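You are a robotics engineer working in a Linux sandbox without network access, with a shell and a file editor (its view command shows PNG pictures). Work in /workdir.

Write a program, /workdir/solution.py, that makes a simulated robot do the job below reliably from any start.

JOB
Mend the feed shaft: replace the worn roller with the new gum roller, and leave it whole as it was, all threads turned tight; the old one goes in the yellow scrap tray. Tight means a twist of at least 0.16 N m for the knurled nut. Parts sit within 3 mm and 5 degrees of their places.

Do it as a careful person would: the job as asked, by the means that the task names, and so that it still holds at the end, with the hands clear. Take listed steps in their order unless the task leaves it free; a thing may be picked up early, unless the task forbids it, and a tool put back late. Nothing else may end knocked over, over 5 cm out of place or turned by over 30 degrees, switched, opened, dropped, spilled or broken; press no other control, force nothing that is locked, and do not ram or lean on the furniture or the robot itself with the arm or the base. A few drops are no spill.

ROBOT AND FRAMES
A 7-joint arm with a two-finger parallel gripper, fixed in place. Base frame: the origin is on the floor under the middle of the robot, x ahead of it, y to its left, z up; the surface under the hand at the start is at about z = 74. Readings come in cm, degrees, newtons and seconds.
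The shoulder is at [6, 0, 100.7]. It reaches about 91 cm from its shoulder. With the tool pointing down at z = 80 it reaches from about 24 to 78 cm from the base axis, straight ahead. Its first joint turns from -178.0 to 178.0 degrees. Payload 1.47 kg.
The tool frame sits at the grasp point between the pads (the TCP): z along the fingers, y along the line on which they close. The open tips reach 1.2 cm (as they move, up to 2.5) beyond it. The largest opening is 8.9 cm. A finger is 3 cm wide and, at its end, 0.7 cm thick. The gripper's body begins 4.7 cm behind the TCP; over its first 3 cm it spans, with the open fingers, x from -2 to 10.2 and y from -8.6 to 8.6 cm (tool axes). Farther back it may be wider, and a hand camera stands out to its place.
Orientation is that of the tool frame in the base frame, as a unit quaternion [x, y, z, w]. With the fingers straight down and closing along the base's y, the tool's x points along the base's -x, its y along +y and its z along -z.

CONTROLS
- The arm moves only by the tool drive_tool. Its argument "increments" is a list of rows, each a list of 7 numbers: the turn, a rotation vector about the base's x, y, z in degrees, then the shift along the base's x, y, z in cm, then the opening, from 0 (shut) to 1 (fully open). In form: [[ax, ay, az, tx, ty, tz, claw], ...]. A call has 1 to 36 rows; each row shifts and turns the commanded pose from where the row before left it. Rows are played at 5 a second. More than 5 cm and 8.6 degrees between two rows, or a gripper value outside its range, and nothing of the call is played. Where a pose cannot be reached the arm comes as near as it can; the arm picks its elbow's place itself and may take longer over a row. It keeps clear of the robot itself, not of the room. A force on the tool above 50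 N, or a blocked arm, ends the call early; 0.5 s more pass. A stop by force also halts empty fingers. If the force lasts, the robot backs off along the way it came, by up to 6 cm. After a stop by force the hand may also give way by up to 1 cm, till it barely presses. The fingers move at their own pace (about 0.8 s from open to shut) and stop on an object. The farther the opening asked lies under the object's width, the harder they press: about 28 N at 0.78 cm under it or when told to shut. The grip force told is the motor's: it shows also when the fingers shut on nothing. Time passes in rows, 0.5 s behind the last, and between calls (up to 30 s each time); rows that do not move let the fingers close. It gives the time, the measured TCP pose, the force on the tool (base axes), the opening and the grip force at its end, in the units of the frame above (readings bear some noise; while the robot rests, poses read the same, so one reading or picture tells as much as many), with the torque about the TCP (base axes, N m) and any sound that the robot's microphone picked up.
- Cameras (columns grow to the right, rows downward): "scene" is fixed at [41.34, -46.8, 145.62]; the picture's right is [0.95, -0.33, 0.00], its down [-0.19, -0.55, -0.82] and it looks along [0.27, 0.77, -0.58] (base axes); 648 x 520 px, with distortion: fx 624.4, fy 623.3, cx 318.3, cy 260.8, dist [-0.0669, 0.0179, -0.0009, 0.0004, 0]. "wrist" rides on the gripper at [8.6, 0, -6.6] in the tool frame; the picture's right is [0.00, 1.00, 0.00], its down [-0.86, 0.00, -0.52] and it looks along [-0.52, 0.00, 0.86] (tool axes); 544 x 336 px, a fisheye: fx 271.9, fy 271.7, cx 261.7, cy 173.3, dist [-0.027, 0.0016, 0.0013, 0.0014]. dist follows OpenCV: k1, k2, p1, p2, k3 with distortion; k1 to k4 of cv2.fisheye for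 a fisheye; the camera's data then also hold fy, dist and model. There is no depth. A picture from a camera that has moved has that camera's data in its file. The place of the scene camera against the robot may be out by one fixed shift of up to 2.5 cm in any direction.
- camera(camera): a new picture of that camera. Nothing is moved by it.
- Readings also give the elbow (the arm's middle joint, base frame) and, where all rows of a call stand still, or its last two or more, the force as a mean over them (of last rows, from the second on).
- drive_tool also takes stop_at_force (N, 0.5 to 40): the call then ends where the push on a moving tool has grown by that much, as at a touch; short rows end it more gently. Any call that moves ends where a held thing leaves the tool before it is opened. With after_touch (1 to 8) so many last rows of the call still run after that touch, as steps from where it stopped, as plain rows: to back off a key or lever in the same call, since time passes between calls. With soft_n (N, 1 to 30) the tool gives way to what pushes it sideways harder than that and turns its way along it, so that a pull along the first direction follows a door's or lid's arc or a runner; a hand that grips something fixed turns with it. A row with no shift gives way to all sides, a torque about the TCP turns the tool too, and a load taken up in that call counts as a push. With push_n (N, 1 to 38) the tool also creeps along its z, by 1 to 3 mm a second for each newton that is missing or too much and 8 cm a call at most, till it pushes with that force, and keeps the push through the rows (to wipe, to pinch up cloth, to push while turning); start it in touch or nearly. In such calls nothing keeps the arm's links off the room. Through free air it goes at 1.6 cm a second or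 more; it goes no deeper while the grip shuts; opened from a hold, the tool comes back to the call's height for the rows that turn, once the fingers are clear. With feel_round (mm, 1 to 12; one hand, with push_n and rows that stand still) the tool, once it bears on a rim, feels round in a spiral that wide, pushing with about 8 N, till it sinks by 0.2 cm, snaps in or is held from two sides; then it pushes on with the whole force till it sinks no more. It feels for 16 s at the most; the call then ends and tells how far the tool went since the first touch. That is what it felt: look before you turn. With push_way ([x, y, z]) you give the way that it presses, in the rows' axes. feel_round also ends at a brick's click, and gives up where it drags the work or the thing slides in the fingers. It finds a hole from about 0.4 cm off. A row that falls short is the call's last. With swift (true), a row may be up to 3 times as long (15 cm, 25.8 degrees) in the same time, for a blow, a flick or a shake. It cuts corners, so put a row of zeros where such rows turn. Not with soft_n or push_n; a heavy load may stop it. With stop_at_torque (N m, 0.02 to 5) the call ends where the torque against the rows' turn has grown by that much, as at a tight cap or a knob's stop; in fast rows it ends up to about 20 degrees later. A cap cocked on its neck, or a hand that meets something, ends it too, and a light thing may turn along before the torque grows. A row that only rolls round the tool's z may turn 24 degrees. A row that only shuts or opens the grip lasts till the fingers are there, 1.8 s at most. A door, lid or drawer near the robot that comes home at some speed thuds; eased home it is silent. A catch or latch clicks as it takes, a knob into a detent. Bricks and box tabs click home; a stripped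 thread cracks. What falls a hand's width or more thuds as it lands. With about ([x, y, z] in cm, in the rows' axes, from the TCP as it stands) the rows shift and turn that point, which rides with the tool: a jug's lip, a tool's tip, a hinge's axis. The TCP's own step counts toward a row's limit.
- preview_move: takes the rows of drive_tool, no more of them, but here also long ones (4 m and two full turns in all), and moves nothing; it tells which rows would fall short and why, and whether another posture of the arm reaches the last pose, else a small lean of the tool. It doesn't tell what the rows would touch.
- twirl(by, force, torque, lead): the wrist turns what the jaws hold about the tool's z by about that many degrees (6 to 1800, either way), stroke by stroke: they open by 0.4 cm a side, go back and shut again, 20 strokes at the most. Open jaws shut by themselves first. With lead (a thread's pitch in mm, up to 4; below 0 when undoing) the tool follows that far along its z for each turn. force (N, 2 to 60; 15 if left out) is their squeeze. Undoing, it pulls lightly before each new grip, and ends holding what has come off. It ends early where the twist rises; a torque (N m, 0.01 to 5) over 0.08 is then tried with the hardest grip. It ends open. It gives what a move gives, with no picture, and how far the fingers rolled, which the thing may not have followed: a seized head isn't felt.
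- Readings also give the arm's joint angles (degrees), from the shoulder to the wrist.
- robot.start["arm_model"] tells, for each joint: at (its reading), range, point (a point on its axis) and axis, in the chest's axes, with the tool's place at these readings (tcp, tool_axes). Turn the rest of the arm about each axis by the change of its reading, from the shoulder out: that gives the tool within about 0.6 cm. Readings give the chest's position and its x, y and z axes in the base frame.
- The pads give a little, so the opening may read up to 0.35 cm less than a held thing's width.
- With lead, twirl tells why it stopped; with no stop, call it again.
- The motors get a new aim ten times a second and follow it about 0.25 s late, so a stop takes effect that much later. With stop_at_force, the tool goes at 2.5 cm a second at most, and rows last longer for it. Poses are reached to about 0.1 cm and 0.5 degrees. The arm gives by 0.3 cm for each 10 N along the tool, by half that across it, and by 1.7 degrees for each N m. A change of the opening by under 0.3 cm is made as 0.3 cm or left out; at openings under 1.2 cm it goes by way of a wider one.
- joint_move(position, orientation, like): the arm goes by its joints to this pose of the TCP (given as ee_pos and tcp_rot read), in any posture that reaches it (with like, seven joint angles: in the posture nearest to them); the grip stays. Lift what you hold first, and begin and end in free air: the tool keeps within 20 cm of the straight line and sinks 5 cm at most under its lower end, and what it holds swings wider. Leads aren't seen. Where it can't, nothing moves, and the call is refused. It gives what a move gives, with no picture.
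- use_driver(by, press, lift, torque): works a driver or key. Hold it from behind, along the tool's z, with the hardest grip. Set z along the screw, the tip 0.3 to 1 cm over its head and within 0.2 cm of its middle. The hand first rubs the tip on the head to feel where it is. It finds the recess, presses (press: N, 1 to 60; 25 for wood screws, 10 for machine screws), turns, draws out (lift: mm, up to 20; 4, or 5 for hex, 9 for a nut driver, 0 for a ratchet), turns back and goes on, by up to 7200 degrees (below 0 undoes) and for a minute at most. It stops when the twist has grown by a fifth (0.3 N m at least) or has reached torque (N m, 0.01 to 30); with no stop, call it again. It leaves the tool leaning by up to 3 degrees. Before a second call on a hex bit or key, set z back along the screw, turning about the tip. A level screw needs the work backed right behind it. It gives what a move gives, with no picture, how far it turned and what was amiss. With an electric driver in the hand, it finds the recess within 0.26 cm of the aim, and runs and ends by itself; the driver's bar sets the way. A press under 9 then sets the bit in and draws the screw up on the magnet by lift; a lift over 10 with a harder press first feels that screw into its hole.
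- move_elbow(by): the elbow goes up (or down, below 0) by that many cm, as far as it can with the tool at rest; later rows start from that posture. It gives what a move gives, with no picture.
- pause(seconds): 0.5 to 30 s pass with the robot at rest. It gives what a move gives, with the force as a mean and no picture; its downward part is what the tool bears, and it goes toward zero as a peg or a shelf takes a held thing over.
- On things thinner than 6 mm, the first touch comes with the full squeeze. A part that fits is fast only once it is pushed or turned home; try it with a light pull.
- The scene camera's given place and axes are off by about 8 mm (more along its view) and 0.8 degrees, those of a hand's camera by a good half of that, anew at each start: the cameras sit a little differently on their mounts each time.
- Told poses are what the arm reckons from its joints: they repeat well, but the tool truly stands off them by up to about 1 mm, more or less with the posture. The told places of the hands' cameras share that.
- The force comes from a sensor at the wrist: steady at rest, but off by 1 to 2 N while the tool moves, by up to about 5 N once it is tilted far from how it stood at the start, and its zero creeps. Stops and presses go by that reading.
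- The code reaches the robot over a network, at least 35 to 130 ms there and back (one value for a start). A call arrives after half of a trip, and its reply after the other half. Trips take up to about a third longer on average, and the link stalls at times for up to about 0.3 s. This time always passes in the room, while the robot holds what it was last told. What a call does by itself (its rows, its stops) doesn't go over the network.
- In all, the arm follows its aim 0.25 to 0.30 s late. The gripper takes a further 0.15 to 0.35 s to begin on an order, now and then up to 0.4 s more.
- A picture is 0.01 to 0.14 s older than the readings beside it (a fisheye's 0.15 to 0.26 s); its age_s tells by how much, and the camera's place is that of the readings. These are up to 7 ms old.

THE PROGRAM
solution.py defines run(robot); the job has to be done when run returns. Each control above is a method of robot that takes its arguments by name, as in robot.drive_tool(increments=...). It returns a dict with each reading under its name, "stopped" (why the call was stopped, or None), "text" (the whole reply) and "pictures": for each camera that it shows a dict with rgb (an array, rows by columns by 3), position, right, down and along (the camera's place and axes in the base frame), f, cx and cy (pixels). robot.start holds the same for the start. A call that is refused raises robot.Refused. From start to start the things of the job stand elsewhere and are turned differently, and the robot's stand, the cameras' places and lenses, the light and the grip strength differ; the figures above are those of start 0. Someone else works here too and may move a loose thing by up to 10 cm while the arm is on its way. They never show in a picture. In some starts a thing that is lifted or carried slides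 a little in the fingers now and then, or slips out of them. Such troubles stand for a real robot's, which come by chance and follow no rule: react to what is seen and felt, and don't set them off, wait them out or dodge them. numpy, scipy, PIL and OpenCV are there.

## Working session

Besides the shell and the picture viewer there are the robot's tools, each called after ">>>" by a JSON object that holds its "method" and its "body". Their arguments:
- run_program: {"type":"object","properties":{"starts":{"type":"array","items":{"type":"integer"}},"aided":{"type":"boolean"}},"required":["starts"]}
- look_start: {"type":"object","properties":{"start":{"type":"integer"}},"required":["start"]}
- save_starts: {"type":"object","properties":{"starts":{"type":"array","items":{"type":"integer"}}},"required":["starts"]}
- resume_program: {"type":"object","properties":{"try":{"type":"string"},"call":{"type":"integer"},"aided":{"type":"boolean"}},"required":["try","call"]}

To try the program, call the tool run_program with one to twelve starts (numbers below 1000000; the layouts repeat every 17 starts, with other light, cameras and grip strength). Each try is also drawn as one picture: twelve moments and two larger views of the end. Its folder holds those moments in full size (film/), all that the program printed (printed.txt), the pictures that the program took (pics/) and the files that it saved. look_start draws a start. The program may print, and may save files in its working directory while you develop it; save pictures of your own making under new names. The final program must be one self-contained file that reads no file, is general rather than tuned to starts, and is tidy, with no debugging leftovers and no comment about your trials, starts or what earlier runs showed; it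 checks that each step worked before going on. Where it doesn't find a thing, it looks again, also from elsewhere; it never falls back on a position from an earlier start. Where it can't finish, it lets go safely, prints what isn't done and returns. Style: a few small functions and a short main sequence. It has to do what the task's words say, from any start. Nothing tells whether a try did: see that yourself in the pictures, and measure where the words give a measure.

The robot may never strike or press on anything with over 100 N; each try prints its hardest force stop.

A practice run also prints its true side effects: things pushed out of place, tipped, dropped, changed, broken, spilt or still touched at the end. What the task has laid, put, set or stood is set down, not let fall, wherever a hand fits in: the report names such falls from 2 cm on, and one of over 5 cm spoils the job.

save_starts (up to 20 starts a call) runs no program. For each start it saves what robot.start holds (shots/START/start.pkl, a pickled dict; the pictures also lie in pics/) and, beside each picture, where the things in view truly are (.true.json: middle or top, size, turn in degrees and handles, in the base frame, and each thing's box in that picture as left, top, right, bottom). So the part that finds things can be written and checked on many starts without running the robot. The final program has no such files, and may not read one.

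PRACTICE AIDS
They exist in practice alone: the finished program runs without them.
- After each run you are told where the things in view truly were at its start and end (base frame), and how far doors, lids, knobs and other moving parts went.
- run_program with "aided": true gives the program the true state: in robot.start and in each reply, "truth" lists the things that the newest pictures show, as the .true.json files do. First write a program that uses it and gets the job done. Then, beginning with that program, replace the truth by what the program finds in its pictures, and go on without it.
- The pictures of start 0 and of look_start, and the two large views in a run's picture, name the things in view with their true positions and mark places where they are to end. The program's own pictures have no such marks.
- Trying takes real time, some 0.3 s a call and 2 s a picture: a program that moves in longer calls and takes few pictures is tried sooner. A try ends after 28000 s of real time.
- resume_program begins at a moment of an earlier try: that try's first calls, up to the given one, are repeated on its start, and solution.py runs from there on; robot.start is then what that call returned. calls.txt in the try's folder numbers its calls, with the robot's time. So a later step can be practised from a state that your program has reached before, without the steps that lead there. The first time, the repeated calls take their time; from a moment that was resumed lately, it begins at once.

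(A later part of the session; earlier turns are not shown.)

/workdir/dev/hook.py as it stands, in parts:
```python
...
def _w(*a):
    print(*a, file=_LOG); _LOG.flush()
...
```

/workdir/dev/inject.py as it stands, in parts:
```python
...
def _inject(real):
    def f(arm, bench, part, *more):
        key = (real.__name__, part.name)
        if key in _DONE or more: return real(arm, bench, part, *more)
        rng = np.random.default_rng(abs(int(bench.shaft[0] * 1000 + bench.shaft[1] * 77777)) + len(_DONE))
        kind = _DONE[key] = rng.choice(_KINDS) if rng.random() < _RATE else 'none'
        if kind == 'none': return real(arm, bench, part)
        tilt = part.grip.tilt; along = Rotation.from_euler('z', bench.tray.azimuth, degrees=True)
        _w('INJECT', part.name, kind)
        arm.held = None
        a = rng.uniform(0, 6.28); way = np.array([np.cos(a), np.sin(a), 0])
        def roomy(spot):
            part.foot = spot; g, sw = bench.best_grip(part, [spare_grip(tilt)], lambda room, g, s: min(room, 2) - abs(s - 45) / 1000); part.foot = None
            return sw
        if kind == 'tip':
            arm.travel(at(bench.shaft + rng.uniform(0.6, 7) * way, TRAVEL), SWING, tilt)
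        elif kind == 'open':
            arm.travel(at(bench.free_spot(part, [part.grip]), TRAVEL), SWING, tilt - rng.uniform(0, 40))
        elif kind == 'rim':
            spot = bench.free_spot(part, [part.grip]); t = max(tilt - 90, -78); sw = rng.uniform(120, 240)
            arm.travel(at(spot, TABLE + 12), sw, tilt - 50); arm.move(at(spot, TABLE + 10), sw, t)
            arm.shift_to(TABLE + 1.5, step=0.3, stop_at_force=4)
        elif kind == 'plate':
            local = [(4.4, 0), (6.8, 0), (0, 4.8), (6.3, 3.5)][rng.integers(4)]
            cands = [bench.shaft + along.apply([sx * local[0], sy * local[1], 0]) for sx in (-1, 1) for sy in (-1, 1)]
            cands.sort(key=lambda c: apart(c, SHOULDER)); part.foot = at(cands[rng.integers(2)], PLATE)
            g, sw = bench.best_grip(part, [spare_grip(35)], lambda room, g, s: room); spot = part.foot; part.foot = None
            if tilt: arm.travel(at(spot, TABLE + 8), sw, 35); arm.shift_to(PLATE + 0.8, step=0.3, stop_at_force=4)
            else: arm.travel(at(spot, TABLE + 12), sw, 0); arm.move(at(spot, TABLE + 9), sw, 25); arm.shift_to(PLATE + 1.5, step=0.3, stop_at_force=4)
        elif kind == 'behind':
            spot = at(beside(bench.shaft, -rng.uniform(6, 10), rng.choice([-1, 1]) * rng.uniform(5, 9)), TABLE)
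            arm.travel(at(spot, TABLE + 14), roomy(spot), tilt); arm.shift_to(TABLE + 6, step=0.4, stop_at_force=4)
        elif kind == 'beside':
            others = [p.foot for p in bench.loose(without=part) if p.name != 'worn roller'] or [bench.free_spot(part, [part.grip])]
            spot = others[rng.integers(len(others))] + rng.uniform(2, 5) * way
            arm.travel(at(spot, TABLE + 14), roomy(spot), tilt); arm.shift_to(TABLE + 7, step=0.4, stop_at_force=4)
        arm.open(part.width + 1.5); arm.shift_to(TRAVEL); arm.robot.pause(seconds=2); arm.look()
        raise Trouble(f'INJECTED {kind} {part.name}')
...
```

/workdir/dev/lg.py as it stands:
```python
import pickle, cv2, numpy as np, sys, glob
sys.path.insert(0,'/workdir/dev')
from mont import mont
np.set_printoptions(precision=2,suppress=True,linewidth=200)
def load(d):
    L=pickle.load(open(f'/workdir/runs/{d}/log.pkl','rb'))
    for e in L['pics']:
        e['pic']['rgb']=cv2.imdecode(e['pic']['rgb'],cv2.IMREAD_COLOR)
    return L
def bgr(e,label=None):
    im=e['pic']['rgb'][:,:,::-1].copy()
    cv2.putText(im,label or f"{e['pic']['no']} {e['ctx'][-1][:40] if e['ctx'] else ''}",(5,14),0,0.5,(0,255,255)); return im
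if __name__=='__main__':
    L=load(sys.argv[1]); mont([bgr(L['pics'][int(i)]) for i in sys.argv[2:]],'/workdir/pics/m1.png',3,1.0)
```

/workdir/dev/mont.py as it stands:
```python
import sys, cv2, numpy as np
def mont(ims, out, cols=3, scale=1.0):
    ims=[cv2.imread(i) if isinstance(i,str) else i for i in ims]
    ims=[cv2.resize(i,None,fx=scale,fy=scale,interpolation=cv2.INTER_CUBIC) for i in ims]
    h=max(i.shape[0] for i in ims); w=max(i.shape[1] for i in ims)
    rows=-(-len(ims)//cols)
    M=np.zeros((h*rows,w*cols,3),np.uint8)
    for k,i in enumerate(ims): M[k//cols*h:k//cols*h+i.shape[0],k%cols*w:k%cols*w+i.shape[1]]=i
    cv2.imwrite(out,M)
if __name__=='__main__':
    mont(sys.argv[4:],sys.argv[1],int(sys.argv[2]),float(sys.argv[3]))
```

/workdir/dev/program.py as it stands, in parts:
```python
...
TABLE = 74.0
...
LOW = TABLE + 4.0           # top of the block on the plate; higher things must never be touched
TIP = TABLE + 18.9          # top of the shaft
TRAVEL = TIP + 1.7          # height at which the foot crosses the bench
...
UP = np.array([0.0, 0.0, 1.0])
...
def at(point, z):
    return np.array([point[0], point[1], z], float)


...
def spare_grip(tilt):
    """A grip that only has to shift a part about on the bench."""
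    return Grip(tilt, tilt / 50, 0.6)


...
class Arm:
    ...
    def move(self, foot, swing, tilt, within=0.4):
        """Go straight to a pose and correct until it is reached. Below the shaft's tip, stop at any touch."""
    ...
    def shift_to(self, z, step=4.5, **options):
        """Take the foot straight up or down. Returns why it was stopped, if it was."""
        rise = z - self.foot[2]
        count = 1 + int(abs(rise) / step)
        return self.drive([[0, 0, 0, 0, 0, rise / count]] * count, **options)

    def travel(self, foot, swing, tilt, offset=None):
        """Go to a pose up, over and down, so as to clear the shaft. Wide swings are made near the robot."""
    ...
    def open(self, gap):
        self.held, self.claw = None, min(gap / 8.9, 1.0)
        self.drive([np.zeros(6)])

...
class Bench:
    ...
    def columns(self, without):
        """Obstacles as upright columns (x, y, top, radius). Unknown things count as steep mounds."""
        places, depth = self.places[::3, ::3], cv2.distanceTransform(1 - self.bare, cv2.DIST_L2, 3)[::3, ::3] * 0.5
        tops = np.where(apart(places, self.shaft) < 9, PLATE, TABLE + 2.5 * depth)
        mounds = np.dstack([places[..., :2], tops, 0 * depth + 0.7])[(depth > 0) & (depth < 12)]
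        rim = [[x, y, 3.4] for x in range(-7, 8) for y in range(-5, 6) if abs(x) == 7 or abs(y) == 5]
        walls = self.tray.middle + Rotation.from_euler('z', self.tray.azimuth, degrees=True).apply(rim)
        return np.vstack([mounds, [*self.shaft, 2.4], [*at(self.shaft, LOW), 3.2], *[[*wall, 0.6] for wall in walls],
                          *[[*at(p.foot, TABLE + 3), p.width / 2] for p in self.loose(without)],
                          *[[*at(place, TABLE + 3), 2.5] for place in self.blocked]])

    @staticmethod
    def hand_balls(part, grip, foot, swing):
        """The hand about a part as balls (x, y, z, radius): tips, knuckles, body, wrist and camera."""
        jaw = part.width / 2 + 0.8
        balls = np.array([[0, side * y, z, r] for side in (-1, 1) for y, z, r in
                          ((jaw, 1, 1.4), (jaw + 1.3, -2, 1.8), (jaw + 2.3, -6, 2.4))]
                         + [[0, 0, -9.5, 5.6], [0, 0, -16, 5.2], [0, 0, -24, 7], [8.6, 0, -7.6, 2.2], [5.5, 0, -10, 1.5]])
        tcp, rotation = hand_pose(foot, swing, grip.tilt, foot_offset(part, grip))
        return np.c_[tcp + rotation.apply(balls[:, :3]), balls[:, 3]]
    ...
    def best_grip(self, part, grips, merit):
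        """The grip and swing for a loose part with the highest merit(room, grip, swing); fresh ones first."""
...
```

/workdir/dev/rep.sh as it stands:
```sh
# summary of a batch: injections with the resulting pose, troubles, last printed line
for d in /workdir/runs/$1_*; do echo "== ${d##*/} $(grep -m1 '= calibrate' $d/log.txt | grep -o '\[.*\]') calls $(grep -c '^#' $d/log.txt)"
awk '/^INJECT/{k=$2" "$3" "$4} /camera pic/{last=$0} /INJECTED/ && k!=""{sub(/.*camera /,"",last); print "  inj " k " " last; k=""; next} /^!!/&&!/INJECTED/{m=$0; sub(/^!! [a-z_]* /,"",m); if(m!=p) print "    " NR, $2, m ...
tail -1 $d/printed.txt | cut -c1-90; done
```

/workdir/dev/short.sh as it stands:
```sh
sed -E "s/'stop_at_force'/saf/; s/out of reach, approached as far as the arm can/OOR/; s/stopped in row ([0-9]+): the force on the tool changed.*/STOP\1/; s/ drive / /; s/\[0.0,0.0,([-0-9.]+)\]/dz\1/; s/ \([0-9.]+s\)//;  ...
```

View /workdir/pics/m1.png

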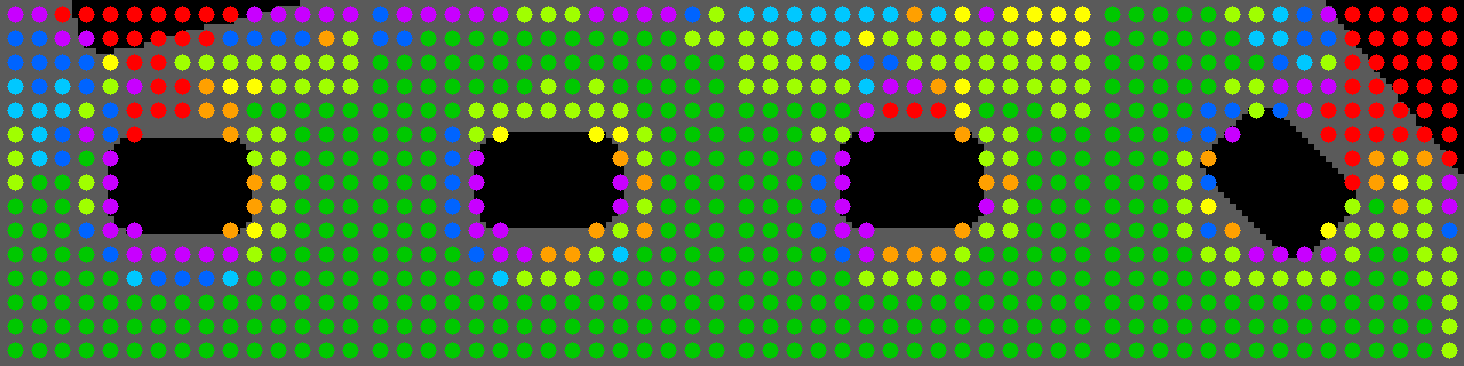

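```bash
cd /workdir; python3 - <<'E'
s=open('dev/program.py').read()
a=s.index("        return np.vstack([mounds, [*self.shaft, 2.4]"); b=s.index("    @staticmethod")
s=s[:a]+'''        stand = [[*at(self.shaft, top), radius] for top, radius in ((LOW, 3.2), (TABLE + 6.7, 1.7), (TIP, 0.8))]
        parts = [[*(p.foot + p.height * UP), p.width / 2] for p in self.parts if p is not without and p.foot is not None]
        return np.vstack([mounds, *stand, *parts, *[[*wall, 0.6] for wall in walls],
                          *[[*at(place, TABLE + 3), 2.5] for place in self.blocked]])

'''+s[b:]
open('dev/program.py','w').write(s)
j=open('dev/inject.py').read()
j=j.replace("if rng.random() < _RATE else","if rng.random() < _RATE * (2 if 'nut' in part.name else 1) else")
j=j.replace("        _w('INJECT', part.name, kind)\n","        _w('INJECT', part.name, kind); bench.tried.clear()\n")
j=j.replace("part.foot = spot; g, sw = bench.best_grip(part, [spare_grip(tilt)], lambda room, g, s: min(room, 2) - abs(s - 45) / 1000); part.foot = None",
"part.foot = spot\n            try: g, sw = bench.best_grip(part, [spare_grip(tilt)], lambda room, g, s: min(room, 2) - abs(s - 45) / 1000)\n            except Trouble: sw = None\n            part.foot = None")
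j=j.replace("arm.travel(at(spot, TABLE + 14), roomy(spot), tilt); arm.shift_to(TABLE + 6, step=0.4, stop_at_force=4)","sw = roomy(spot); arm.travel(at(spot, TABLE + 6 if sw else TRAVEL), sw or 45, tilt)")
j=j.replace("arm.travel(at(spot, TABLE + 14), roomy(spot), tilt); arm.shift_to(TABLE + 7, step=0.4, stop_at_force=4)","sw = roomy(spot); arm.travel(at(spot, TABLE + 7 if sw else TRAVEL), sw or 45, tilt)")
j=j.replace("g, sw = bench.best_grip(part, [spare_grip(35)], lambda room, g, s: room); spot = part.foot; part.foot = None","spot = part.foot\n            try: g, sw = bench.best_grip(part, [spare_grip(35 if tilt else 25)], lambda room, g, s: room)\n            except Trouble: part.foot = None; arm.held = part; return real(arm, bench, part)\n            part.foot = None")
j=j.replace("arm.travel(at(spot, TABLE + 12), sw, 0); arm.move(at(spot, TABLE + 9), sw, 25);","arm.travel(at(spot, TABLE + 9), sw, 25);")
open('dev/inject.py','w').write(j)
E
cat dev/program.py dev/hook.py dev/inject.py > solution.py; python3 -c "import ast;ast.parse(open('solution.py').read())"; sed -i 's/head -${2:-14}/head -${2:-16}/; s/k=\$2" "\$3" "\$4/k=$0/' dev/rep.sh
```

```text
(no output)
```

>>> {"method": "run_program", "body": {"starts": [68,70,73,74,77,63], "aided": true}}

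```text
start 68: the program ran to its end; ended at 1437 s after 552 calls; force stops 0; side effects: none; picture: runs/019_start68/film.png
truly, at the start (base frame, cm): shaft bearing middle [66.0, 20.0, 78.5], turned -90.0 degrees; brass spacer middle [66.0, 20.0, 79.9], turned -90.0 degrees; gum roller middle [56.4, 22.4, 75.4], turned -96.0 degrees; grooved pulley middle [66.0, 20.0, 84.4], turned -90.0 degrees; gum roller middle [66.0, 20.0, 86.7], turned -90.0 degrees; shaft bearing middle [66.0, 20.0, 88.6], turned -90.0 degrees; timing pulley middle [66.0, 20.0, 90.2], turned -90.0 degrees; knurled nut middle [66.0, 20.0, 92.0], turned -90.0 degrees; worn roller middle [66.0, 20.0, 82.1], turned -90.0 degrees; yellow scrap tray top [67.0, 46.0, 74.4], turned -90.0 degrees
truly, at the end (base frame, cm): shaft bearing middle [66.0, 20.0, 78.5], turned -90.0 degrees; brass spacer middle [66.0, 20.0, 79.9], turned -90.0 degrees; gum roller middle [66.0, 20.0, 82.1], turned -105.0 degrees; grooved pulley middle [66.0, 20.0, 84.4], turned -107.0 degrees; gum roller middle [66.0, 20.0, 86.7], turned -105.0 degrees; shaft bearing middle [66.0, 20.0, 88.6], turned -90.0 degrees; timing pulley middle [66.0, 20.0, 90.2], turned -91.0 degrees; knurled nut middle [66.0, 20.0, 92.0], turned 107.0 degrees; worn roller middle [67.2, 45.8, 75.8], turned -70.0 degrees; yellow scrap tray top [67.0, 46.0, 74.4], turned -90.0 degrees; leaflet middle [91.3, 10.0, 87.3], turned -76.0 degrees; scrap tray middle [67.0, 46.0, 75.7], turned -90.0 degrees
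Trouble: INJECTED tip knurled nut.
Trouble: the knurled nut is not properly in the fingers.
Trouble: INJECTED tip gum roller.
Trouble: INJECTED beside grooved pulley.
Trouble: INJECTED beside gum roller.
Trouble: INJECTED rim knurled nut.
Trouble: a move was stopped.
Done: the roller is replaced and the nut is tight.

start 70: the program ran to its end; ended at 1583 s after 634 calls; force stops 0; side effects: none; picture: runs/019_start70/film.png
truly, at the start (base frame, cm): shaft bearing middle [66.0, -5.0, 78.5], turned -90.0 degrees; gum roller middle [65.6, -17.5, 75.4], turned -48.0 degrees; grooved pulley middle [66.0, -5.0, 84.4], turned -90.0 degrees; gum roller middle [66.0, -5.0, 86.7], turned -90.0 degrees; shaft bearing middle [66.0, -5.0, 88.6], turned -90.0 degrees; timing pulley middle [66.0, -5.0, 90.2], turned -90.0 degrees; knurled nut middle [66.0, -5.0, 92.0], turned -90.0 degrees; worn roller middle [66.0, -5.0, 82.1], turned -90.0 degrees; yellow scrap tray top [67.0, 21.0, 74.4], turned -90.0 degrees
truly, at the end (base frame, cm): shaft bearing middle [66.0, -5.0, 78.5], turned -89.0 degrees; gum roller middle [66.0, -5.0, 82.1], turned -39.0 degrees; grooved pulley middle [66.0, -5.0, 84.4], turned -88.0 degrees; gum roller middle [66.0, -5.0, 86.7], turned -68.0 degrees; shaft bearing middle [66.0, -5.0, 88.6], turned -89.0 degrees; timing pulley middle [66.0, -5.0, 90.2], turned -89.0 degrees; knurled nut middle [66.0, -5.0, 92.0], turned 111.0 degrees; worn roller middle [66.9, 20.8, 75.8], turned 74.0 degrees; yellow scrap tray top [67.0, 21.0, 74.4], turned -90.0 degrees; scrap tray middle [67.0, 21.0, 75.7], turned -90.0 degrees
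Trouble: INJECTED tip knurled nut.
Trouble: the gum roller is not properly in the fingers.
Trouble: INJECTED plate worn roller.
Trouble: the arm cannot reach a pose.
Trouble: the gum roller is not properly in the fingers.
Trouble: INJECTED plate knurled nut.
Trouble: the knurled nut is not properly in the fingers.
Done: the roller is replaced and the nut is tight.

start 73: the program ran to its end; ended at 682 s after 279 calls; force stops 0; side effects: fs worn on the floor; fs worn was dropped, not set down; picture: runs/019_start73/film.png
truly, at the start (base frame, cm): shaft bearing middle [66.0, -20.0, 78.5], turned -90.0 degrees; brass spacer middle [66.0, -20.0, 79.9], turned -90.0 degrees; gum roller middle [53.2, -37.9, 75.4], turned 67.0 degrees; grooved pulley middle [66.0, -20.0, 84.4], turned -90.0 degrees; gum roller middle [66.0, -20.0, 86.7], turned -90.0 degrees; shaft bearing middle [66.0, -20.0, 88.6], turned -90.0 degrees; timing pulley middle [66.0, -20.0, 90.2], turned -90.0 degrees; knurled nut middle [66.0, -20.0, 92.0], turned -90.0 degrees; worn roller middle [66.0, -20.0, 82.1], turned -90.0 degrees; yellow scrap tray top [67.0, 6.0, 74.4], turned -90.0 degrees
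truly, at the end (base frame, cm): shaft bearing middle [66.0, -20.0, 78.5], turned -91.0 degrees; brass spacer middle [66.0, -20.0, 79.9], turned -91.0 degrees; gum roller middle [53.2, -37.9, 75.4], turned 67.0 degrees; grooved pulley middle [43.5, -17.0, 74.9], turned -96.0 degrees; gum roller middle [60.1, -32.1, 75.4], turned -69.0 degrees; shaft bearing middle [48.1, -24.6, 74.5], turned -103.0 degrees; timing pulley middle [52.5, -14.1, 75.0], turned -89.0 degrees; knurled nut middle [55.6, -21.6, 74.7], turned 76.0 degrees; yellow scrap tray top [67.0, 6.0, 74.4], turned -90.0 degrees
Trouble: INJECTED tip gum roller.
Trouble: INJECTED tip worn roller.
Trouble: the worn roller is not where it seemed to be.
Trouble: the worn roller was not found.
Trouble: the worn roller was not found.
Trouble: the worn roller was not found.
Trouble: the worn roller was not found.
Trouble: the worn roller was not found.
Stopped: the worn roller could not be handled. Not done: scrap worn roller; thread_on new roller; thread_on grooved pulley; thread_on gum roller; thread_on bearing; thread_on timing pulley; screw_on knurled nut

start 74: the program ran to its end; ended at 509 s after 191 calls; force stops 0; side effects: fs roller2 on the floor; picture: runs/019_start74/film.png
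truly, at the start (base frame, cm): shaft bearing middle [50.2, -43.1, 78.5], turned -135.0 degrees; brass spacer middle [50.2, -43.1, 79.9], turned -135.0 degrees; gum roller middle [37.2, -47.7, 75.4], turned 174.0 degrees; grooved pulley middle [50.2, -43.1, 84.4], turned -135.0 degrees; gum roller middle [50.2, -43.1, 86.7], turned -135.0 degrees; shaft bearing middle [50.2, -43.1, 88.6], turned -135.0 degrees; timing pulley middle [50.2, -43.1, 90.2], turned -135.0 degrees; knurled nut middle [50.2, -43.1, 92.0], turned -135.0 degrees; worn roller middle [50.2, -43.1, 82.1], turned -135.0 degrees; yellow scrap tray top [69.3, -25.4, 74.4], turned -135.0 degrees
truly, at the end (base frame, cm): shaft bearing middle [50.2, -43.1, 78.5], turned -135.0 degrees; brass spacer middle [50.2, -43.1, 79.9], turned -135.0 degrees; gum roller middle [37.2, -47.7, 75.4], turned 174.0 degrees; grooved pulley middle [50.2, -43.1, 84.4], turned -135.0 degrees; gum roller middle [47.4, 84.0, 1.4], turned 50.0 degrees; shaft bearing middle [48.7, -31.2, 74.5], turned -126.0 degrees; timing pulley middle [33.8, -32.7, 75.0], turned -141.0 degrees; knurled nut middle [41.2, -35.6, 74.7], turned 34.0 degrees; worn roller middle [50.2, -43.1, 82.1], turned -135.0 degrees; yellow scrap tray top [69.3, -25.4, 74.4], turned -135.0 degrees
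Trouble: INJECTED tip gum roller.
Trouble: the gum roller was not found.
Trouble: the gum roller was not found.
Trouble: the gum roller was not found.
Trouble: the gum roller was not found.
Trouble: the gum roller was not found.
Trouble: the gum roller was not found.
Stopped: the gum roller could not be handled. Not done: park gum roller; park grooved pulley; scrap worn roller; thread_on new roller; thread_on grooved pulley; thread_on gum roller; thread_on bearing; thread_on timing pulley; screw_on knurled nut

start 77: the program ran to its end; ended at 2416 s after 977 calls; force stops 1, the hardest at 50 N; side effects: none; picture: runs/019_start77/film.png
truly, at the start (base frame, cm): shaft bearing middle [43.1, -43.1, 78.5], turned -135.0 degrees; gum roller middle [30.8, -38.6, 75.4], turned -90.0 degrees; grooved pulley middle [43.1, -43.1, 84.4], turned -135.0 degrees; gum roller middle [43.1, -43.1, 86.7], turned -135.0 degrees; shaft bearing middle [43.1, -43.1, 88.6], turned -135.0 degrees; timing pulley middle [43.1, -43.1, 90.2], turned -135.0 degrees; knurled nut middle [43.1, -43.1, 92.0], turned -135.0 degrees; worn roller middle [43.1, -43.1, 82.1], turned -135.0 degrees; yellow scrap tray top [62.2, -25.5, 74.4], turned -135.0 degrees
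truly, at the end (base frame, cm): shaft bearing middle [43.1, -43.1, 78.5], turned -135.0 degrees; brass spacer middle [43.1, -43.1, 79.9], turned -135.0 degrees; gum roller middle [43.1, -43.2, 82.1], turned -115.0 degrees; grooved pulley middle [43.1, -43.2, 84.4], turned -19.0 degrees; gum roller middle [43.2, -43.2, 86.7], turned -56.0 degrees; shaft bearing middle [43.2, -43.1, 88.6], turned -149.0 degrees; timing pulley middle [43.1, -43.1, 90.2], turned -134.0 degrees; knurled nut middle [43.1, -43.1, 92.0], turned 84.0 degrees; worn roller middle [61.9, -25.4, 75.8], turned 34.0 degrees; yellow scrap tray top [62.3, -25.4, 74.4], turned -139.0 degrees; scrap tray middle [62.3, -25.4, 75.7], turned -139.0 degrees; leaflet middle [55.2, -67.6, 87.3], turned -148.0 degrees
Trouble: INJECTED rim gum roller.
Trouble: INJECTED behind worn roller.
Trouble: INJECTED rim new roller.
Trouble: the new roller is not properly in the fingers.
Trouble: INJECTED tip grooved pulley.
Trouble: the hand met something on its way to the grooved pulley.
Trouble: the hand met something on its way to the grooved pulley.
Trouble: the hand met something on its way to the grooved pulley.
Trouble: the hand met something on its way to the grooved pulley.
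Trouble: the hand met something on its way to the grooved pulley.
Trouble: INJECTED tip bearing.
Trouble: INJECTED tip knurled nut.
Trouble: the nut did not take its thread.
Trouble: a move was stopped.
Trouble: a move was stopped.
Done: the roller is replaced and the nut is tight.

start 63: the program ran to its end; ended at 369 s after 114 calls; force stops 0; side effects: none; picture: runs/019_start63/film.png
truly, at the start (base frame, cm): shaft bearing middle [60.8, 39.6, 78.5], turned -45.0 degrees; brass spacer middle [60.8, 39.6, 79.9], turned -45.0 degrees; gum roller middle [52.4, 26.0, 75.4], turned 166.0 degrees; grooved pulley middle [60.8, 39.6, 84.4], turned -45.0 degrees; gum roller middle [60.8, 39.6, 86.7], turned -45.0 degrees; shaft bearing middle [60.8, 39.6, 88.6], turned -45.0 degrees; timing pulley middle [60.8, 39.6, 90.2], turned -45.0 degrees; knurled nut middle [60.8, 39.6, 92.0], turned -45.0 degrees; worn roller middle [60.8, 39.6, 82.1], turned -45.0 degrees; yellow scrap tray top [43.1, 58.7, 74.4], turned -45.0 degrees
truly, at the end (base frame, cm): shaft bearing middle [60.8, 39.6, 78.5], turned -45.0 degrees; brass spacer middle [60.8, 39.6, 79.9], turned -29.0 degrees; gum roller middle [52.4, 26.0, 75.4], turned 166.0 degrees; grooved pulley middle [60.8, 39.6, 84.4], turned -60.0 degrees; gum roller middle [60.8, 39.6, 86.7], turned -57.0 degrees; shaft bearing middle [60.8, 39.6, 88.6], turned -58.0 degrees; timing pulley middle [67.4, 45.3, 75.0], turned 134.0 degrees; knurled nut middle [62.3, 27.8, 74.7], turned -48.0 degrees; worn roller middle [60.8, 39.6, 82.1], turned -60.0 degrees; yellow scrap tray top [43.1, 58.7, 74.4], turned -45.0 degrees
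Trouble: INJECTED rim knurled nut.
Trouble: the fingers missed the timing pulley.
Trouble: the hand cannot get at the timing pulley.
Trouble: the hand cannot get at the timing pulley.
Trouble: the hand cannot get at the timing pulley.
Trouble: the hand cannot get at the timing pulley.
Trouble: the hand cannot get at the timing pulley.
Trouble: the hand cannot get at the timing pulley.
Stopped: the timing pulley could not be handled. Not done: park timing pulley; park bearing; park gum roller; park grooved pulley; scrap worn roller; thread_on new roller; thread_on grooved pulley; thread_on gum roller; thread_on bearing; thread_on timing pulley; screw_on knurled nut
```

```bash
cd /workdir; f=runs/019_start63/log.txt; n=$(grep -n "fingers missed" $f | head -1 | cut -d: -f1); sed -n "$((n-10)),$((n+9))p" $f | sed -E "s/ q\[[^]]*\]//" | sh dev/short.sh 140; python3 - <<'E'
import sys; sys.path.insert(0,'dev')
from lg import *
L=load('019_start63')
print([(e['pic']['no'],[t['centre'] for t in e['truth'] if 'timing' in t['name']]) for e in L['pics'][7:22]])
E
for s in 68 70 77; do f=runs/019_start$s/log.txt; for n in $(grep -n "not properly\|a move was stopped\|cannot reach" $f | awk -F: '$1>p+6{print $1} {p=$1}'); do echo "-- $s line $n: $(sed -n "${n}p" $f | cut -c1-70) after: $(head -$n $f | grep '^>>* \(pick_up\|park\|take_off\|approach\)' | tail -1 | cut -c1-90)"; sed -n "$((n-1))p" $f | sed -E "s/\{'stops so.*//; s/; the commanded.*//" | sh dev/short.sh 190; tail -n +$n $f | grep -m1 camera | cut -c1-100; done; done
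```

```text
>> fetch timing pulley
>>> take_off timing pulley
#78 t320.5 3r dz12.58  foot[62.16,27.74,94.6] lean-0.1,0.2 F[0.0,-0.1,0.5] w4.16
#79 t322.1 4r [-1.47,11.94,-0.17]  foot[60.7,39.71,94.54] lean0.0,0.2 F[0.1,-0.4,0.3] w4.16
>>>> grasp timing pulley 45 0
#80 t323.4 1r dz0.0  foot[60.7,39.67,94.51] lean0.1,0.1 F[0.12,-0.17,0.13] w5.75
#81 t324.4 2r [-0.01,0.03,0.09]  foot[60.73,39.69,94.66] lean0.1,0.1 F[0.0,-0.2,0.0] w5.75
#82 t327.2 11r dz-5.46 {saf: 6} foot[60.73,39.69,89.18] lean0.1,0.1 F[0.1,0.0,0.4] w5.75
#83 t328.2 2r [-0.04,0.01,0.02] {saf: 8} foot[60.7,39.72,89.18] lean-0.1,-0.4 F[-0.2,0.1,0.1] w5.75
#84 t329.9 2r dz0.0  foot[60.83,39.68,89.17] lean-0.2,-0.3 F[2.46,0.97,0.18] w1.2
!! grasp Trouble('the fingers missed the timing pulley')
!! take_off Trouble('the fingers missed the timing pulley')
!! fetch Trouble('the fingers missed the timing pulley')
>> put_aside timing pulley
#85 t331.1 3r dz0.0  foot[60.83,39.68,89.17] lean-0.2,-0.3 F[4.83,1.91,0.26] w1.2
#86 t333.4 1r dz0.0  foot[60.83,39.68,89.17] lean-0.2,-0.3 F[0.07,-0.08,0.26] w5.84
#87 t334.4 2r dz5.43  foot[60.68,39.64,94.53] lean-0.2,-0.3 F[0.1,-0.3,0.1] w5.84
#88 t335.4 2r [0.02,0.04,0.07]  foot[60.69,39.78,94.67] lean-0.1,0.2 F[0.3,0.0,0.1] w5.84
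>>> level_on_shaft timing pulley
#89 camera pic18 [([67.4, 45.3, 75.0], 0)]
[(7, [[60.8, 39.6, 90.2]]), (8, [[67.4, 45.3, 75.0]]), (9, [[67.4, 45.3, 75.0]]), (10, [[67.4, 45.3, 75.0]]), (11, [[67.4, 45.3, 75.0]]), (12, [[67.4, 45.3, 75.0]]), (13, [[67.4, 45.3, 75.0]]), (14, [[67.4, 45.3, 75.0]]), (15, [[67.4, 45.3, 75.0]]), (16, [[67.4, 45.3, 75.0]]), (17, [[67.4, 45.3, 75.0]]), (18, [[67.4, 45.3, 75.0]]), (19, [[67.4, 45.3, 75.0]]), (20, [[67.4, 45.3, 75.0]]), (21, [[67.4, 45.3, 75.0]])]
-- 68 line 166: !! pick_up Trouble('the knurled nut is not properly in the fingers') after: >>> pick_up knurled nut (0,0,0.20) 45
#86 t321.9 2r dz6.0  foot[60.02,6.58,80.0] lean-0.2,0.1 F[0.2,-0.2,0.0] w0.0 q[-10,25,18,110,-11,47,142] stopped in row 2: the held thing left the tool
#91 camera pic20 [([60.1, 6.3, 74.7], 180)]
-- 68 line 970: !! find_bore Trouble('a move was stopped') after: >>> pick_up knurled nut (0,0,0.20) 45
#521 t1178.5 2r [0.18,0.49,2.58]  foot[66.01,20.14,92.03] lean1.2,-1.8 F[-3.6,-1.8,-7.2] w3.17 q[13,37,9,69,-6,77,138] stopped in row 2: the arm was blocked
#527 camera pic93 [([66.0, 20.0, 92.9], 0)]
-- 70 line 244: !! set_down Trouble('the gum roller is not properly in the fingers') after: >> park gum roller
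#136 t432.6 3r [0.0,0.05,-6.52] {saf: 8} foot[46.42,-7.91,82.96] lean0.1,-0.1 F[0.2,0.1,-1.0] w2.76 q[-22,-2,11,138,1,44,134] stopped in row 1: the held thing left the tool
#141 camera pic24 [([65.6, -17.5, 75.4], 0), ([46.6, -8.0, 75.4], 0)]
-- 70 line 617: !! thread_on Trouble('the arm cannot reach a pose') after: >>> pick_up gum roller (0,0,1.00) 45
#341 t853.4 move_  {'by': 30} foot[73.74,-11.66,94.44] lean-0.1,-0.0 F[0.3,-0.3,-1.5] w4.52 q[-7,60,-11,24,9,96,133]  {'OOR': 'row 1'}
#345 camera pic56 [([66.0, -5.0, 82.1], 0), ([58.5, -16.9, 86.9], 0)]
-- 70 line 661: !! find_bore Trouble('the gum roller is not properly in the fingers') after: >>> pick_up gum roller (0,0,1.00) 45
#363 t894.0 4r dz14.73  foot[58.41,-16.79,94.59] lean0.1,0.1 F[0.1,-0.2,-0.1] w0.0 q[-2,16,-18,96,5,69,131] stopped in row 4: the held thing left the tool
#367 camera pic59 [([66.0, -5.0, 82.1], 0), ([68.9, -26.7, 75.4], 0)]
-- 70 line 1067: !! pick_up Trouble('the knurled nut is not properly in the fingers') after: >>>> pick_up knurled nut (-25,-0.50,0.60) 45
#588 t1343.2 2r dz6.0  foot[50.87,-4.86,79.95] lean0.2,-25.1 F[0.8,-0.2,-0.1] w2.64 q[-23,25,27,109,-26,72,159]
#593 camera pic92 [([63.4, 5.4, 74.7], 0)]
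-- 77 line 664: !! set_down Trouble('the new roller is not properly in the fingers') after: >>>> park new roller (-55,-1.10,0.60)
#387 t955.0 3r [0.02,0.05,-6.44] {saf: 8} foot[23.66,-28.09,81.66] lean-0.2,-55.2 F[1.2,-0.2,2.3] w0.97 q[24,76,-80,110,28,97,113] stopped in row 2: the held thing left the tool
#392 camera pic62 [([32.3, -29.9, 76.3], 90), ([46.2, -29.5, 75.4], 180)]
-- 77 line 1719: !! find_bore Trouble('a move was stopped') after: >>> pick_up knurled nut (0,0,0.20) 45
#941 t2019.0 2r [0.69,0.05,2.57]  foot[43.12,-43.11,92.97] lean0.9,-0.5 F[-0.2,-0.1,3.8] w3.13 q[-58,21,10,92,-4,69,136] stopped in row 2: the force on the tool passed its limit at 50 N (the
#948 camera pic162 [([43.1, -43.1, 92.9], 0)]
-- 77 line 1727: !! park Trouble('a move was stopped') after: >>> park knurled nut (0,0.00,0.60)
#944 t2022.1 4r [-10.42,4.65,1.56]  foot[37.02,-40.35,95.1] lean-0.1,-0.3 F[-0.3,-0.4,0.3] w0.0 q[-60,7,8,106,-1,66,136] stopped in row 2: the held thing left the tool
#948 camera pic162 [([43.1, -43.1, 92.9], 0)]
```

```bash
cd /workdir; for x in "68 970" "77 1719"; do set -- $x; sed -n "$(($2-4)),$(($2+22))p" runs/019_start$1/log.txt | grep -v "^!!" | sed -E "s/ q\[[^]]*\]//; s/\{'stops so.*//; s/; the commanded.*//; s/\{'push_n[^}]*\}/FEEL/; s/'force': 25,//" | sh dev/short.sh 200 | head -16; done; echo; grep -h "feel_round" runs/01[789]_*/log.txt | sed -E "s/.*foot\[[^,]*,[^,]*,([0-9]+)\.[0-9]*\].*q\[[^]]*\]/\1/; s/; the commanded.*//; s/\{.*//" | sort | uniq -c
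```

```text
#518 t1157.6 5r [15.43,5.65,0.1]  foot[66.09,20.07,94.66] lean-0.0,0.3 F[0.4,-0.4,-0.7] w3.2
#519 t1176.2 2r dz0.0 FEEL foot[66.06,20.14,91.99] lean0.1,0.2 F[1.06,-1.78,6.47] w3.17
#520 t1177.0 1r dz2.61  foot[66.05,20.14,92.02] lean0.6,-0.6 F[-2.2,0.0,-28.2] w3.14
#521 t1178.5 2r [0.18,0.49,2.58]  foot[66.01,20.14,92.03] lean1.2,-1.8 F[-3.6,-1.8,-7.2] w3.17 stopped in row 2: the arm was blocked
>> put_aside knurled nut
#522 t1179.7 3r dz0.0  foot[66.01,20.14,92.03] lean1.2,-1.8 F[-4.23,-1.9,-6.93] w3.17
#523 t1181.3 5r dz-1.23 {soft saf: 15} foot[66.01,20.15,92.02] lean1.1,-1.5 F[-7.8,-2.8,8.1] w3.17
#524 t1184.4 1r dz0.0  foot[65.93,20.08,91.92] lean1.9,-2.2 F[-0.13,-0.8,-1.89] w4.85
#525 t1185.3 1r dz2.68  foot[65.87,20.03,93.42] lean1.7,-2.1 F[0.7,-0.7,-0.3] w4.85
#526 t1186.3 2r [0.02,0.05,1.22]  foot[65.91,20.13,94.6] lean0.4,0.1 F[0.6,-0.6,-0.3] w4.85
>>> level_on_shaft knurled nut
#527 camera pic93 [([66.0, 20.0, 92.9], 0)]
  = find_level pic93 knurled nut [65.99, 20.1, 92.9] 90.70 93.20 -> (92.20,0.39)
  = level_on_shaft  -> 92.20
>> fetch knurled nut
>>> take_off knurled nut
#938 t1998.7 5r [12.76,-10.64,0.11]  foot[43.21,-43.03,94.61] lean0.1,0.3 F[-0.6,-0.4,0.0] w3.15
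#939 t2017.3 2r dz0.0 FEEL foot[43.14,-43.12,92.02] lean-0.2,0.9 F[-0.29,-0.56,7.34] w3.15
#940 t2018.0 1r dz2.58  foot[43.12,-43.1,92.03] lean0.3,0.3 F[6.5,-7.9,-22.6] w3.15
#941 t2019.0 2r [0.69,0.05,2.57]  foot[43.12,-43.11,92.97] lean0.9,-0.5 F[-0.2,-0.1,3.8] w3.13 stopped in row 2: the force on the tool passed its limit at 50 N (the readings are from after the stop); 
>> put_aside knurled nut
#942 t2020.2 3r dz0.0  foot[43.12,-43.11,92.97] lean0.9,-0.5 F[-0.41,-0.15,3.7] w3.13
>>> park knurled nut (0,0.00,0.60)
  = free_spot knurled nut ((0,0.00,0.60)) -> [32.7, -38.52, 74.0]
#943 t2021.0 1r dz1.63  foot[43.08,-43.1,93.04] lean1.4,-0.8 F[6.4,-8.6,-17.6] w3.13
#944 t2022.1 4r [-10.42,4.65,1.56]  foot[37.02,-40.35,95.1] lean-0.1,-0.3 F[-0.3,-0.4,0.3] w0.0 stopped in row 2: the held thing left the tool
>> put_aside knurled nut
#945 t2023.2 3r dz0.0  foot[37.03,-40.36,95.13] lean-0.1,-0.3 F[-0.15,-0.58,0.37] w0.0
#946 t2024.6 1r dz0.0  foot[37.03,-40.36,95.13] lean-0.1,-0.3 F[-0.15,-0.6,0.33] w4.76
#947 t2026.0 3r [6.15,-2.66,-0.56]  foot[43.17,-43.0,94.61] lean0.1,-0.0 F[-0.2,-0.1,0.2] w4.76
>>> level_on_shaft knurled nut
#948 camera pic162 [([43.1, -43.1, 92.9], 0)]

     34 86  
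      9 88 stopped in row 2: it sank and bears again, or is held from two sides
      9 89 stopped in row 2: it sank and bears again, or is held from two sides
      1 90 stopped in row 2: it sank and bears again, or is held from two sides
      1 91  
     10 91 stopped in row 2: it sank and bears again, or is held from two sides
      1 92  
      6 92 stopped in row 2: it sank and bears again, or is held from two sides
```

```bash
cd /workdir; for s in 70 77; do f=runs/019_start$s/log.txt; n=$(grep -n "> turn_over" $f | head -1 | cut -d: -f1); echo "== $s"; sed -n "$((n)),$((n+62))p" $f | grep -v "^>>>>>\|1r dz0.0" | sed -E "s/\{'stops so.*//; s/; the commanded.*//; s/^#[0-9]+ t[0-9.]+//" | sh dev/short.sh 130 | awk '/put_aside/{exit} {print}' | tail -n +7; done; f=runs/019_start77/log.txt; grep -n "met something on\|INJECTED tip grooved" $f | grep "grasp\|thread_on Trouble('INJ" | cut -d: -f1 | while read n; do head -$n $f | grep "camera\|> pick_up" | tail -2 | cut -c1-100 | tr '\n' ' '; sed -n "$((n-1))p" $f | grep -o "foot[^ ]*"; done
```

```text
== 70
 4r [-8.98,-0.38,-1.86]  foot[50.88,-4.85,94.68] lean0.0,-0.1 F[0.6,0.1,-0.9] w3.12 q[-1,-3,-5,120,0,64,136]
 4r [0.01,-0.05,-9.18] {saf: 8} foot[50.87,-4.92,85.46] lean0.1,-0.2 F[0.2,0.1,-0.9] w3.12 q[-1,3,-5,128,0,49,135]
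#559 camera pic91 [([51.0, -4.8, 86.1], 179)]
 3r [0.02,0.02,-6.46] {saf: 8} foot[50.88,-4.9,78.96] lean0.0,0.3 F[0.8,0.5,-0.8] w3.12 q[-1,10,-5,132,2,38,134]
 28r dz-6.96 {saf: 3} foot[50.91,-4.86,74.1] lean0.0,0.3 F[0.6,0.1,-0.2] w3.12 q[-2,17,-4,133,3,30,133] STOP22
 1r dz0.0  foot[50.91,-4.86,74.1] lean0.0,0.3 F[0.55,0.01,-0.47] w4.16 q[-2,17,-4,133,3,30,133]
 2r dz7.9  foot[50.81,-4.89,82.03] lean-0.1,0.3 F[0.1,0.6,-0.6] w4.16 q[-1,6,-6,131,1,42,134]
>>>> approach knurled nut (-55,-1.10,0.60) 45
 1r dz0.0  foot[50.88,-4.92,81.99] lean-0.1,0.3 F[0.56,0.11,-0.46] w4.76 q[-1,7,-6,131,1,42,134]
 3r dz12.61  foot[50.93,-4.92,94.62] lean-0.2,0.3 F[0.8,0.0,-0.3] w4.76 q[0,-4,-6,120,0,63,135]
 10r [1.02,0.86,0.24]  foot[50.85,-4.81,94.64] lean-0.1,-54.9 F[0.4,-0.4,-0.5] w4.76 q[12,38,-4,71,-26,119,147]
 4r [0.06,-0.05,-9.24] {saf: 8} foot[50.89,-4.85,85.32] lean-0.1,-54.9 F[0.3,-0.1,-0.4] w4.76 q[12,43,-4,78,-24,108,152]
>>>> pick_up knurled nut (-55,-1.10,0.60) 45
 1r dz0.0  foot[50.9,-4.85,85.35] lean-0.1,-54.9 F[0.29,-0.04,-0.34] w4.76 q[12,43,-4,78,-24,108,152]
 3r [0.01,-0.01,-6.85] {saf: 8} foot[50.92,-4.91,78.48] lean0.1,-55.5 F[0.6,-0.3,-0.7] w4.76 q[10,49,-2,79,-24,102,155]
 9r dz-4.48 {saf: 6} foot[50.93,-4.92,74.07] lean-0.0,-55.5 F[0.7,0.3,-0.2] w4.76 q[10,54,-3,78,-23,98,156]
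 2r [-0.04,0.03,-0.06] {saf: 8} foot[50.86,-4.79,73.99] lean0.4,-54.9 F[0.8,-0.2,-0.3] w4.76 q[10,54,-3,78,-23,98,156]
 2r [0.03,-0.05,0.01] {saf: 8} foot[50.93,-4.93,73.99] lean-0.0,-55.0 F[0.7,-0.3,-0.8] w4.76 q[10,54,-3,79,-23,97,156]
 2r dz0.0  foot[50.93,-4.93,73.99] lean-0.0,-55.0 F[0.68,-0.23,-0.83] w3.12 q[10,54,-3,79,-23,97,156]
 2r dz6.0  foot[50.92,-4.87,79.94] lean-0.0,-55.0 F[0.5,-0.4,-1.1] w3.12 q[11,47,-4,79,-23,102,154]
>>>> set_down knurled nut [50.91, -4.86, 74.0] 35
 15r [-3.32,-2.67,-2.49] {saf: 8} foot[50.89,-4.91,78.98] lean0.4,35.2 F[0.4,0.2,-0.7] w3.12 q[-26,6,10,145,77,28,56]
 28r dz-6.98 {saf: 3} foot[50.95,-4.9,75.55] lean0.3,35.1 F[0.6,0.5,-0.2] w3.12 q[-26,13,10,143,85,26,46] STOP16
 1r dz0.0  foot[50.95,-4.91,75.56] lean0.3,35.2 F[0.62,0.53,-0.57] w4.16 q[-26,13,10,143,85,26,46]
 2r dz6.44  foot[50.82,-4.88,81.97] lean0.3,35.2 F[0.7,0.0,-0.3] w4.16 q[-25,0,9,146,70,30,64]
>>>> approach knurled nut (-25,-0.50,0.60) 45
 1r dz0.0  foot[50.82,-4.89,81.98] lean0.3,35.2 F[0.7,0.04,-0.31] w4.76 q[-25,0,9,146,70,30,64]
 3r dz12.62  foot[50.89,-4.92,94.62] lean0.0,35.2 F[0.7,0.0,-0.3] w4.76 q[-28,-17,7,143,48,45,88]
 11r [2.78,2.19,1.67]  foot[50.98,-4.87,94.66] lean0.0,-25.2 F[0.4,-0.1,-0.3] w4.76 q[-23,15,29,98,-20,91,151]
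 4r [-0.05,-0.04,-9.25] {saf: 8} foot[50.95,-4.88,85.31] lean-0.1,-24.8 F[0.4,-0.4,-0.3] w4.76 q[-24,20,29,107,-24,78,156]
>>>> pick_up knurled nut (-25,-0.50,0.60) 45
 1r dz0.0  foot[50.97,-4.88,85.34] lean-0.1,-24.7 F[0.52,-0.31,-0.21] w4.76 q[-24,20,29,107,-24,78,156]
 3r [-0.01,-0.02,-6.84] {saf: 8} foot[50.9,-4.9,78.5] lean0.0,-25.1 F[0.6,0.0,-0.4] w4.76 q[-22,27,26,110,-27,70,160]
 10r dz-4.5 {saf: 6} foot[50.94,-4.91,74.02] lean0.0,-25.1 F[0.6,0.0,-0.4] w4.76 q[-22,32,26,110,-31,66,163]
 2r dz-0.02 {saf: 8} foot[50.95,-4.9,74.04] lean0.0,-25.1 F[0.6,0.3,-0.2] w4.76 q[-22,32,26,110,-31,66,163]
 2r dz0.0  foot[50.95,-4.9,74.05] lean0.0,-25.1 F[0.47,0.26,-0.05] w3.2 q[-22,32,26,110,-31,66,163]
 2r dz6.0  foot[50.87,-4.86,79.95] lean0.2,-25.1 F[0.8,-0.2,-0.1] w2.64 q[-23,25,27,109,-26,72,159]
!! pick_up Trouble('the knurled nut is not properly in the fingers')
!! turn_over Trouble('the knurled nut is not properly in the fingers')
!! screw_on Trouble('the knurled nut is not properly in the fingers')
== 77
 4r [-8.52,8.31,-2.01]  foot[32.75,-32.48,94.55] lean-0.2,0.1 F[-0.6,-0.6,0.5] w3.2 q[-8,-12,-40,126,-9,64,142]
 4r [-0.05,-0.06,-9.05] {saf: 8} foot[32.72,-32.58,85.46] lean0.2,-0.0 F[-0.7,-0.2,0.2] w3.2 q[-8,-3,-42,135,-3,48,137]
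#884 camera pic158 [([32.7, -32.6, 86.0], 179)]
 3r [-0.02,0.06,-6.46] {saf: 8} foot[32.58,-32.52,79.03] lean0.2,-0.0 F[-0.2,-0.4,0.6] w3.2 q[-9,7,-41,138,8,37,129]
 29r dz-7.03 {saf: 3} foot[32.66,-32.59,74.16] lean0.2,0.1 F[-0.9,-0.1,1.5] w3.2 q[-13,16,-36,138,20,30,121] STOP23
 1r dz0.0  foot[32.65,-32.59,74.16] lean0.2,-0.0 F[-0.54,-0.28,0.54] w4.16 q[-13,16,-36,138,20,30,121]
 2r dz7.84  foot[32.69,-32.52,81.94] lean0.1,0.1 F[-0.4,0.2,0.1] w4.16 q[-7,2,-44,137,2,42,134]
>>>> approach knurled nut (-55,-1.10,0.60) 45
 1r dz0.0  foot[32.71,-32.55,81.97] lean0.1,0.2 F[-0.79,0.04,0.6] w4.76 q[-7,2,-44,137,2,42,134]
 3r dz12.63  foot[32.63,-32.53,94.52] lean0.0,0.2 F[-0.7,-0.3,0.8] w4.76 q[-8,-13,-40,126,-9,64,142]
 10r [1.38,-0.15,0.27]  foot[32.72,-32.61,94.69] lean-0.1,-55.1 F[1.3,-0.2,2.8] w4.76 q[-8,36,-36,82,-14,112,138]
 4r [-0.07,0.02,-9.29] {saf: 8} foot[32.64,-32.58,85.36] lean0.0,-55.1 F[0.9,-1.0,2.3] w4.76 q[-9,42,-34,89,-10,101,142]
>>>> pick_up knurled nut (-55,-1.10,0.60) 45
 1r dz0.0  foot[32.64,-32.58,85.36] lean0.0,-55.1 F[0.9,-0.72,2.35] w4.76 q[-9,42,-34,89,-10,100,142]
 3r [0.01,-0.0,-6.86] {saf: 8} foot[32.67,-32.57,78.51] lean0.0,-55.1 F[0.7,-0.3,2.6] w4.76 q[-11,48,-32,90,-7,94,144]
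 10r dz-4.51 {saf: 6} foot[32.63,-32.56,73.97] lean0.1,-55.1 F[1.1,-0.6,2.4] w4.76 q[-12,53,-31,90,-5,90,145]
 2r [0.02,-0.02,0.03] {saf: 8} foot[32.59,-32.55,74.07] lean0.0,-55.1 F[1.4,-0.6,2.2] w4.76 q[-12,53,-31,90,-5,90,145]
 2r dz0.0  foot[32.66,-32.64,74.05] lean0.0,-55.1 F[1.38,-0.37,2.26] w3.2 q[-12,53,-31,89,-5,90,145]
 2r dz6.0  foot[32.66,-32.59,80.05] lean-0.0,-55.0 F[0.9,-0.8,2.1] w3.2 q[-10,47,-34,90,-7,95,144]
>>>> set_down knurled nut [32.66, -32.59, 74.0] 35
 15r [-4.33,0.43,-2.62] {saf: 8} foot[32.64,-32.63,78.92] lean0.5,35.1 F[0.2,0.3,0.4] w3.2 q[-23,2,-38,150,79,31,53]
 28r dz-6.92 {saf: 3} foot[32.65,-32.69,75.49] lean0.5,35.0 F[0.1,0.4,1.3] w3.2 q[-24,11,-37,148,90,35,43] STOP16
 1r dz0.0  foot[32.69,-32.6,75.5] lean0.5,35.0 F[0.2,0.03,0.86] w4.16 q[-24,11,-37,148,90,35,43]
 2r dz6.5  foot[32.58,-32.59,81.99] lean0.2,35.1 F[0.1,0.0,0.4] w4.16 q[-24,-6,-38,152,67,28,64]
>>>> approach knurled nut (-25,-0.50,0.60) 45
 1r dz0.0  foot[32.6,-32.62,81.99] lean0.2,35.1 F[0.16,0.07,0.65] w4.76 q[-23,-6,-38,152,67,28,64]
 3r dz12.61  foot[32.59,-32.64,94.65] lean-0.0,35.1 F[0.0,-0.1,0.5] w4.76 q[-39,-27,-26,150,30,38,101]
 11r [3.59,-0.4,1.61]  foot[32.69,-32.68,94.6] lean0.1,-25.0 F[-0.4,-0.4,1.3] w4.76 q[-41,8,-1,106,-14,88,147]
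 4r [-0.04,0.0,-9.2] {saf: 8} foot[32.66,-32.64,85.31] lean0.2,-25.0 F[-0.1,-0.3,1.2] w4.76 q[-40,13,-2,114,-15,74,150]
>>>> pick_up knurled nut (-25,-0.50,0.60) 45
 1r dz0.0  foot[32.66,-32.64,85.34] lean0.2,-25.0 F[-0.1,-0.29,1.31] w4.76 q[-40,13,-2,114,-15,74,150]
 3r [-0.01,-0.04,-6.84] {saf: 8} foot[32.62,-32.75,78.48] lean0.2,-25.0 F[0.1,-0.4,1.0] w4.76 q[-40,19,-3,118,-15,64,152]
 9r dz-4.48 {saf: 6} foot[32.64,-32.72,73.99] lean0.2,-25.1 F[0.0,-0.2,1.3] w4.76 q[-42,25,-2,119,-17,58,154]
 2r [0.0,0.04,0.01] {saf: 8} foot[32.68,-32.65,74.01] lean-0.0,-25.1 F[-0.5,-0.3,1.3] w4.76 q[-41,25,-2,119,-17,58,154]
 2r dz0.0  foot[32.67,-32.68,74.01] lean-0.0,-25.2 F[0.32,-0.33,1.37] w3.2 q[-41,25,-2,119,-17,58,154]
 2r dz6.0  foot[32.61,-32.68,79.97] lean-0.0,-25.2 F[-0.4,-0.4,0.5] w3.2 q[-40,18,-2,117,-16,66,152]
>>>> set_down knurled nut [32.65, -32.69, 74.0] 35
 11r [-2.89,0.29,-1.97] {saf: 8} foot[32.63,-32.68,78.99] lean-0.2,35.2 F[0.2,-0.4,0.3] w3.2 q[-53,1,-7,150,78,28,55]
 28r dz-6.99 {saf: 3} foot[32.66,-32.71,74.87] lean-0.3,35.2 F[-0.4,-0.6,1.1] w3.15 q[-53,9,-7,148,90,29,42] STOP19
 1r dz0.0  foot[32.66,-32.7,74.86] lean-0.3,35.2 F[-0.23,-0.51,0.75] w4.12 q[-53,9,-7,148,90,29,42]
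 2r dz7.14  foot[32.64,-32.61,81.94] lean-0.2,35.1 F[-0.1,0.0,0.6] w4.12 q[-52,-5,-8,152,69,29,64]
!! screw_on Trouble('the nut did not take its thread')
>>> pick_up grooved pulley (35,1.00,0.50) 45 #477 camera pic77 [([68.6, -30.3, 75.8], 90)] #504 camera pic85 [([68.6, -30.3, 75.8], 90)] >>>> pick_up grooved pulley (-20,-0.40,0.60) 185 foot[68.28,-30.01,76.66]
#540 camera pic93 [([68.6, -30.4, 75.8], 90)] >>>> pick_up grooved pulley (-35,-0.70,0.60) 185 foot[68.36,-30.12,76.68]
#566 camera pic100 [([68.8, -30.6, 75.8], 90)] >>>> pick_up grooved pulley (-20,-0.40,0.60) 185 foot[68.7,-29.65,76.35]
#596 camera pic107 [([68.9, -30.8, 75.8], 90)] >>>> pick_up grooved pulley (12,0.24,0.60) 335 foot[68.78,-30.41,76.88]
#630 camera pic114 [([68.9, -30.8, 75.8], 90)] >>>> pick_up grooved pulley (-20,-0.40,0.60) 155 foot[69.01,-30.63,76.0]
```

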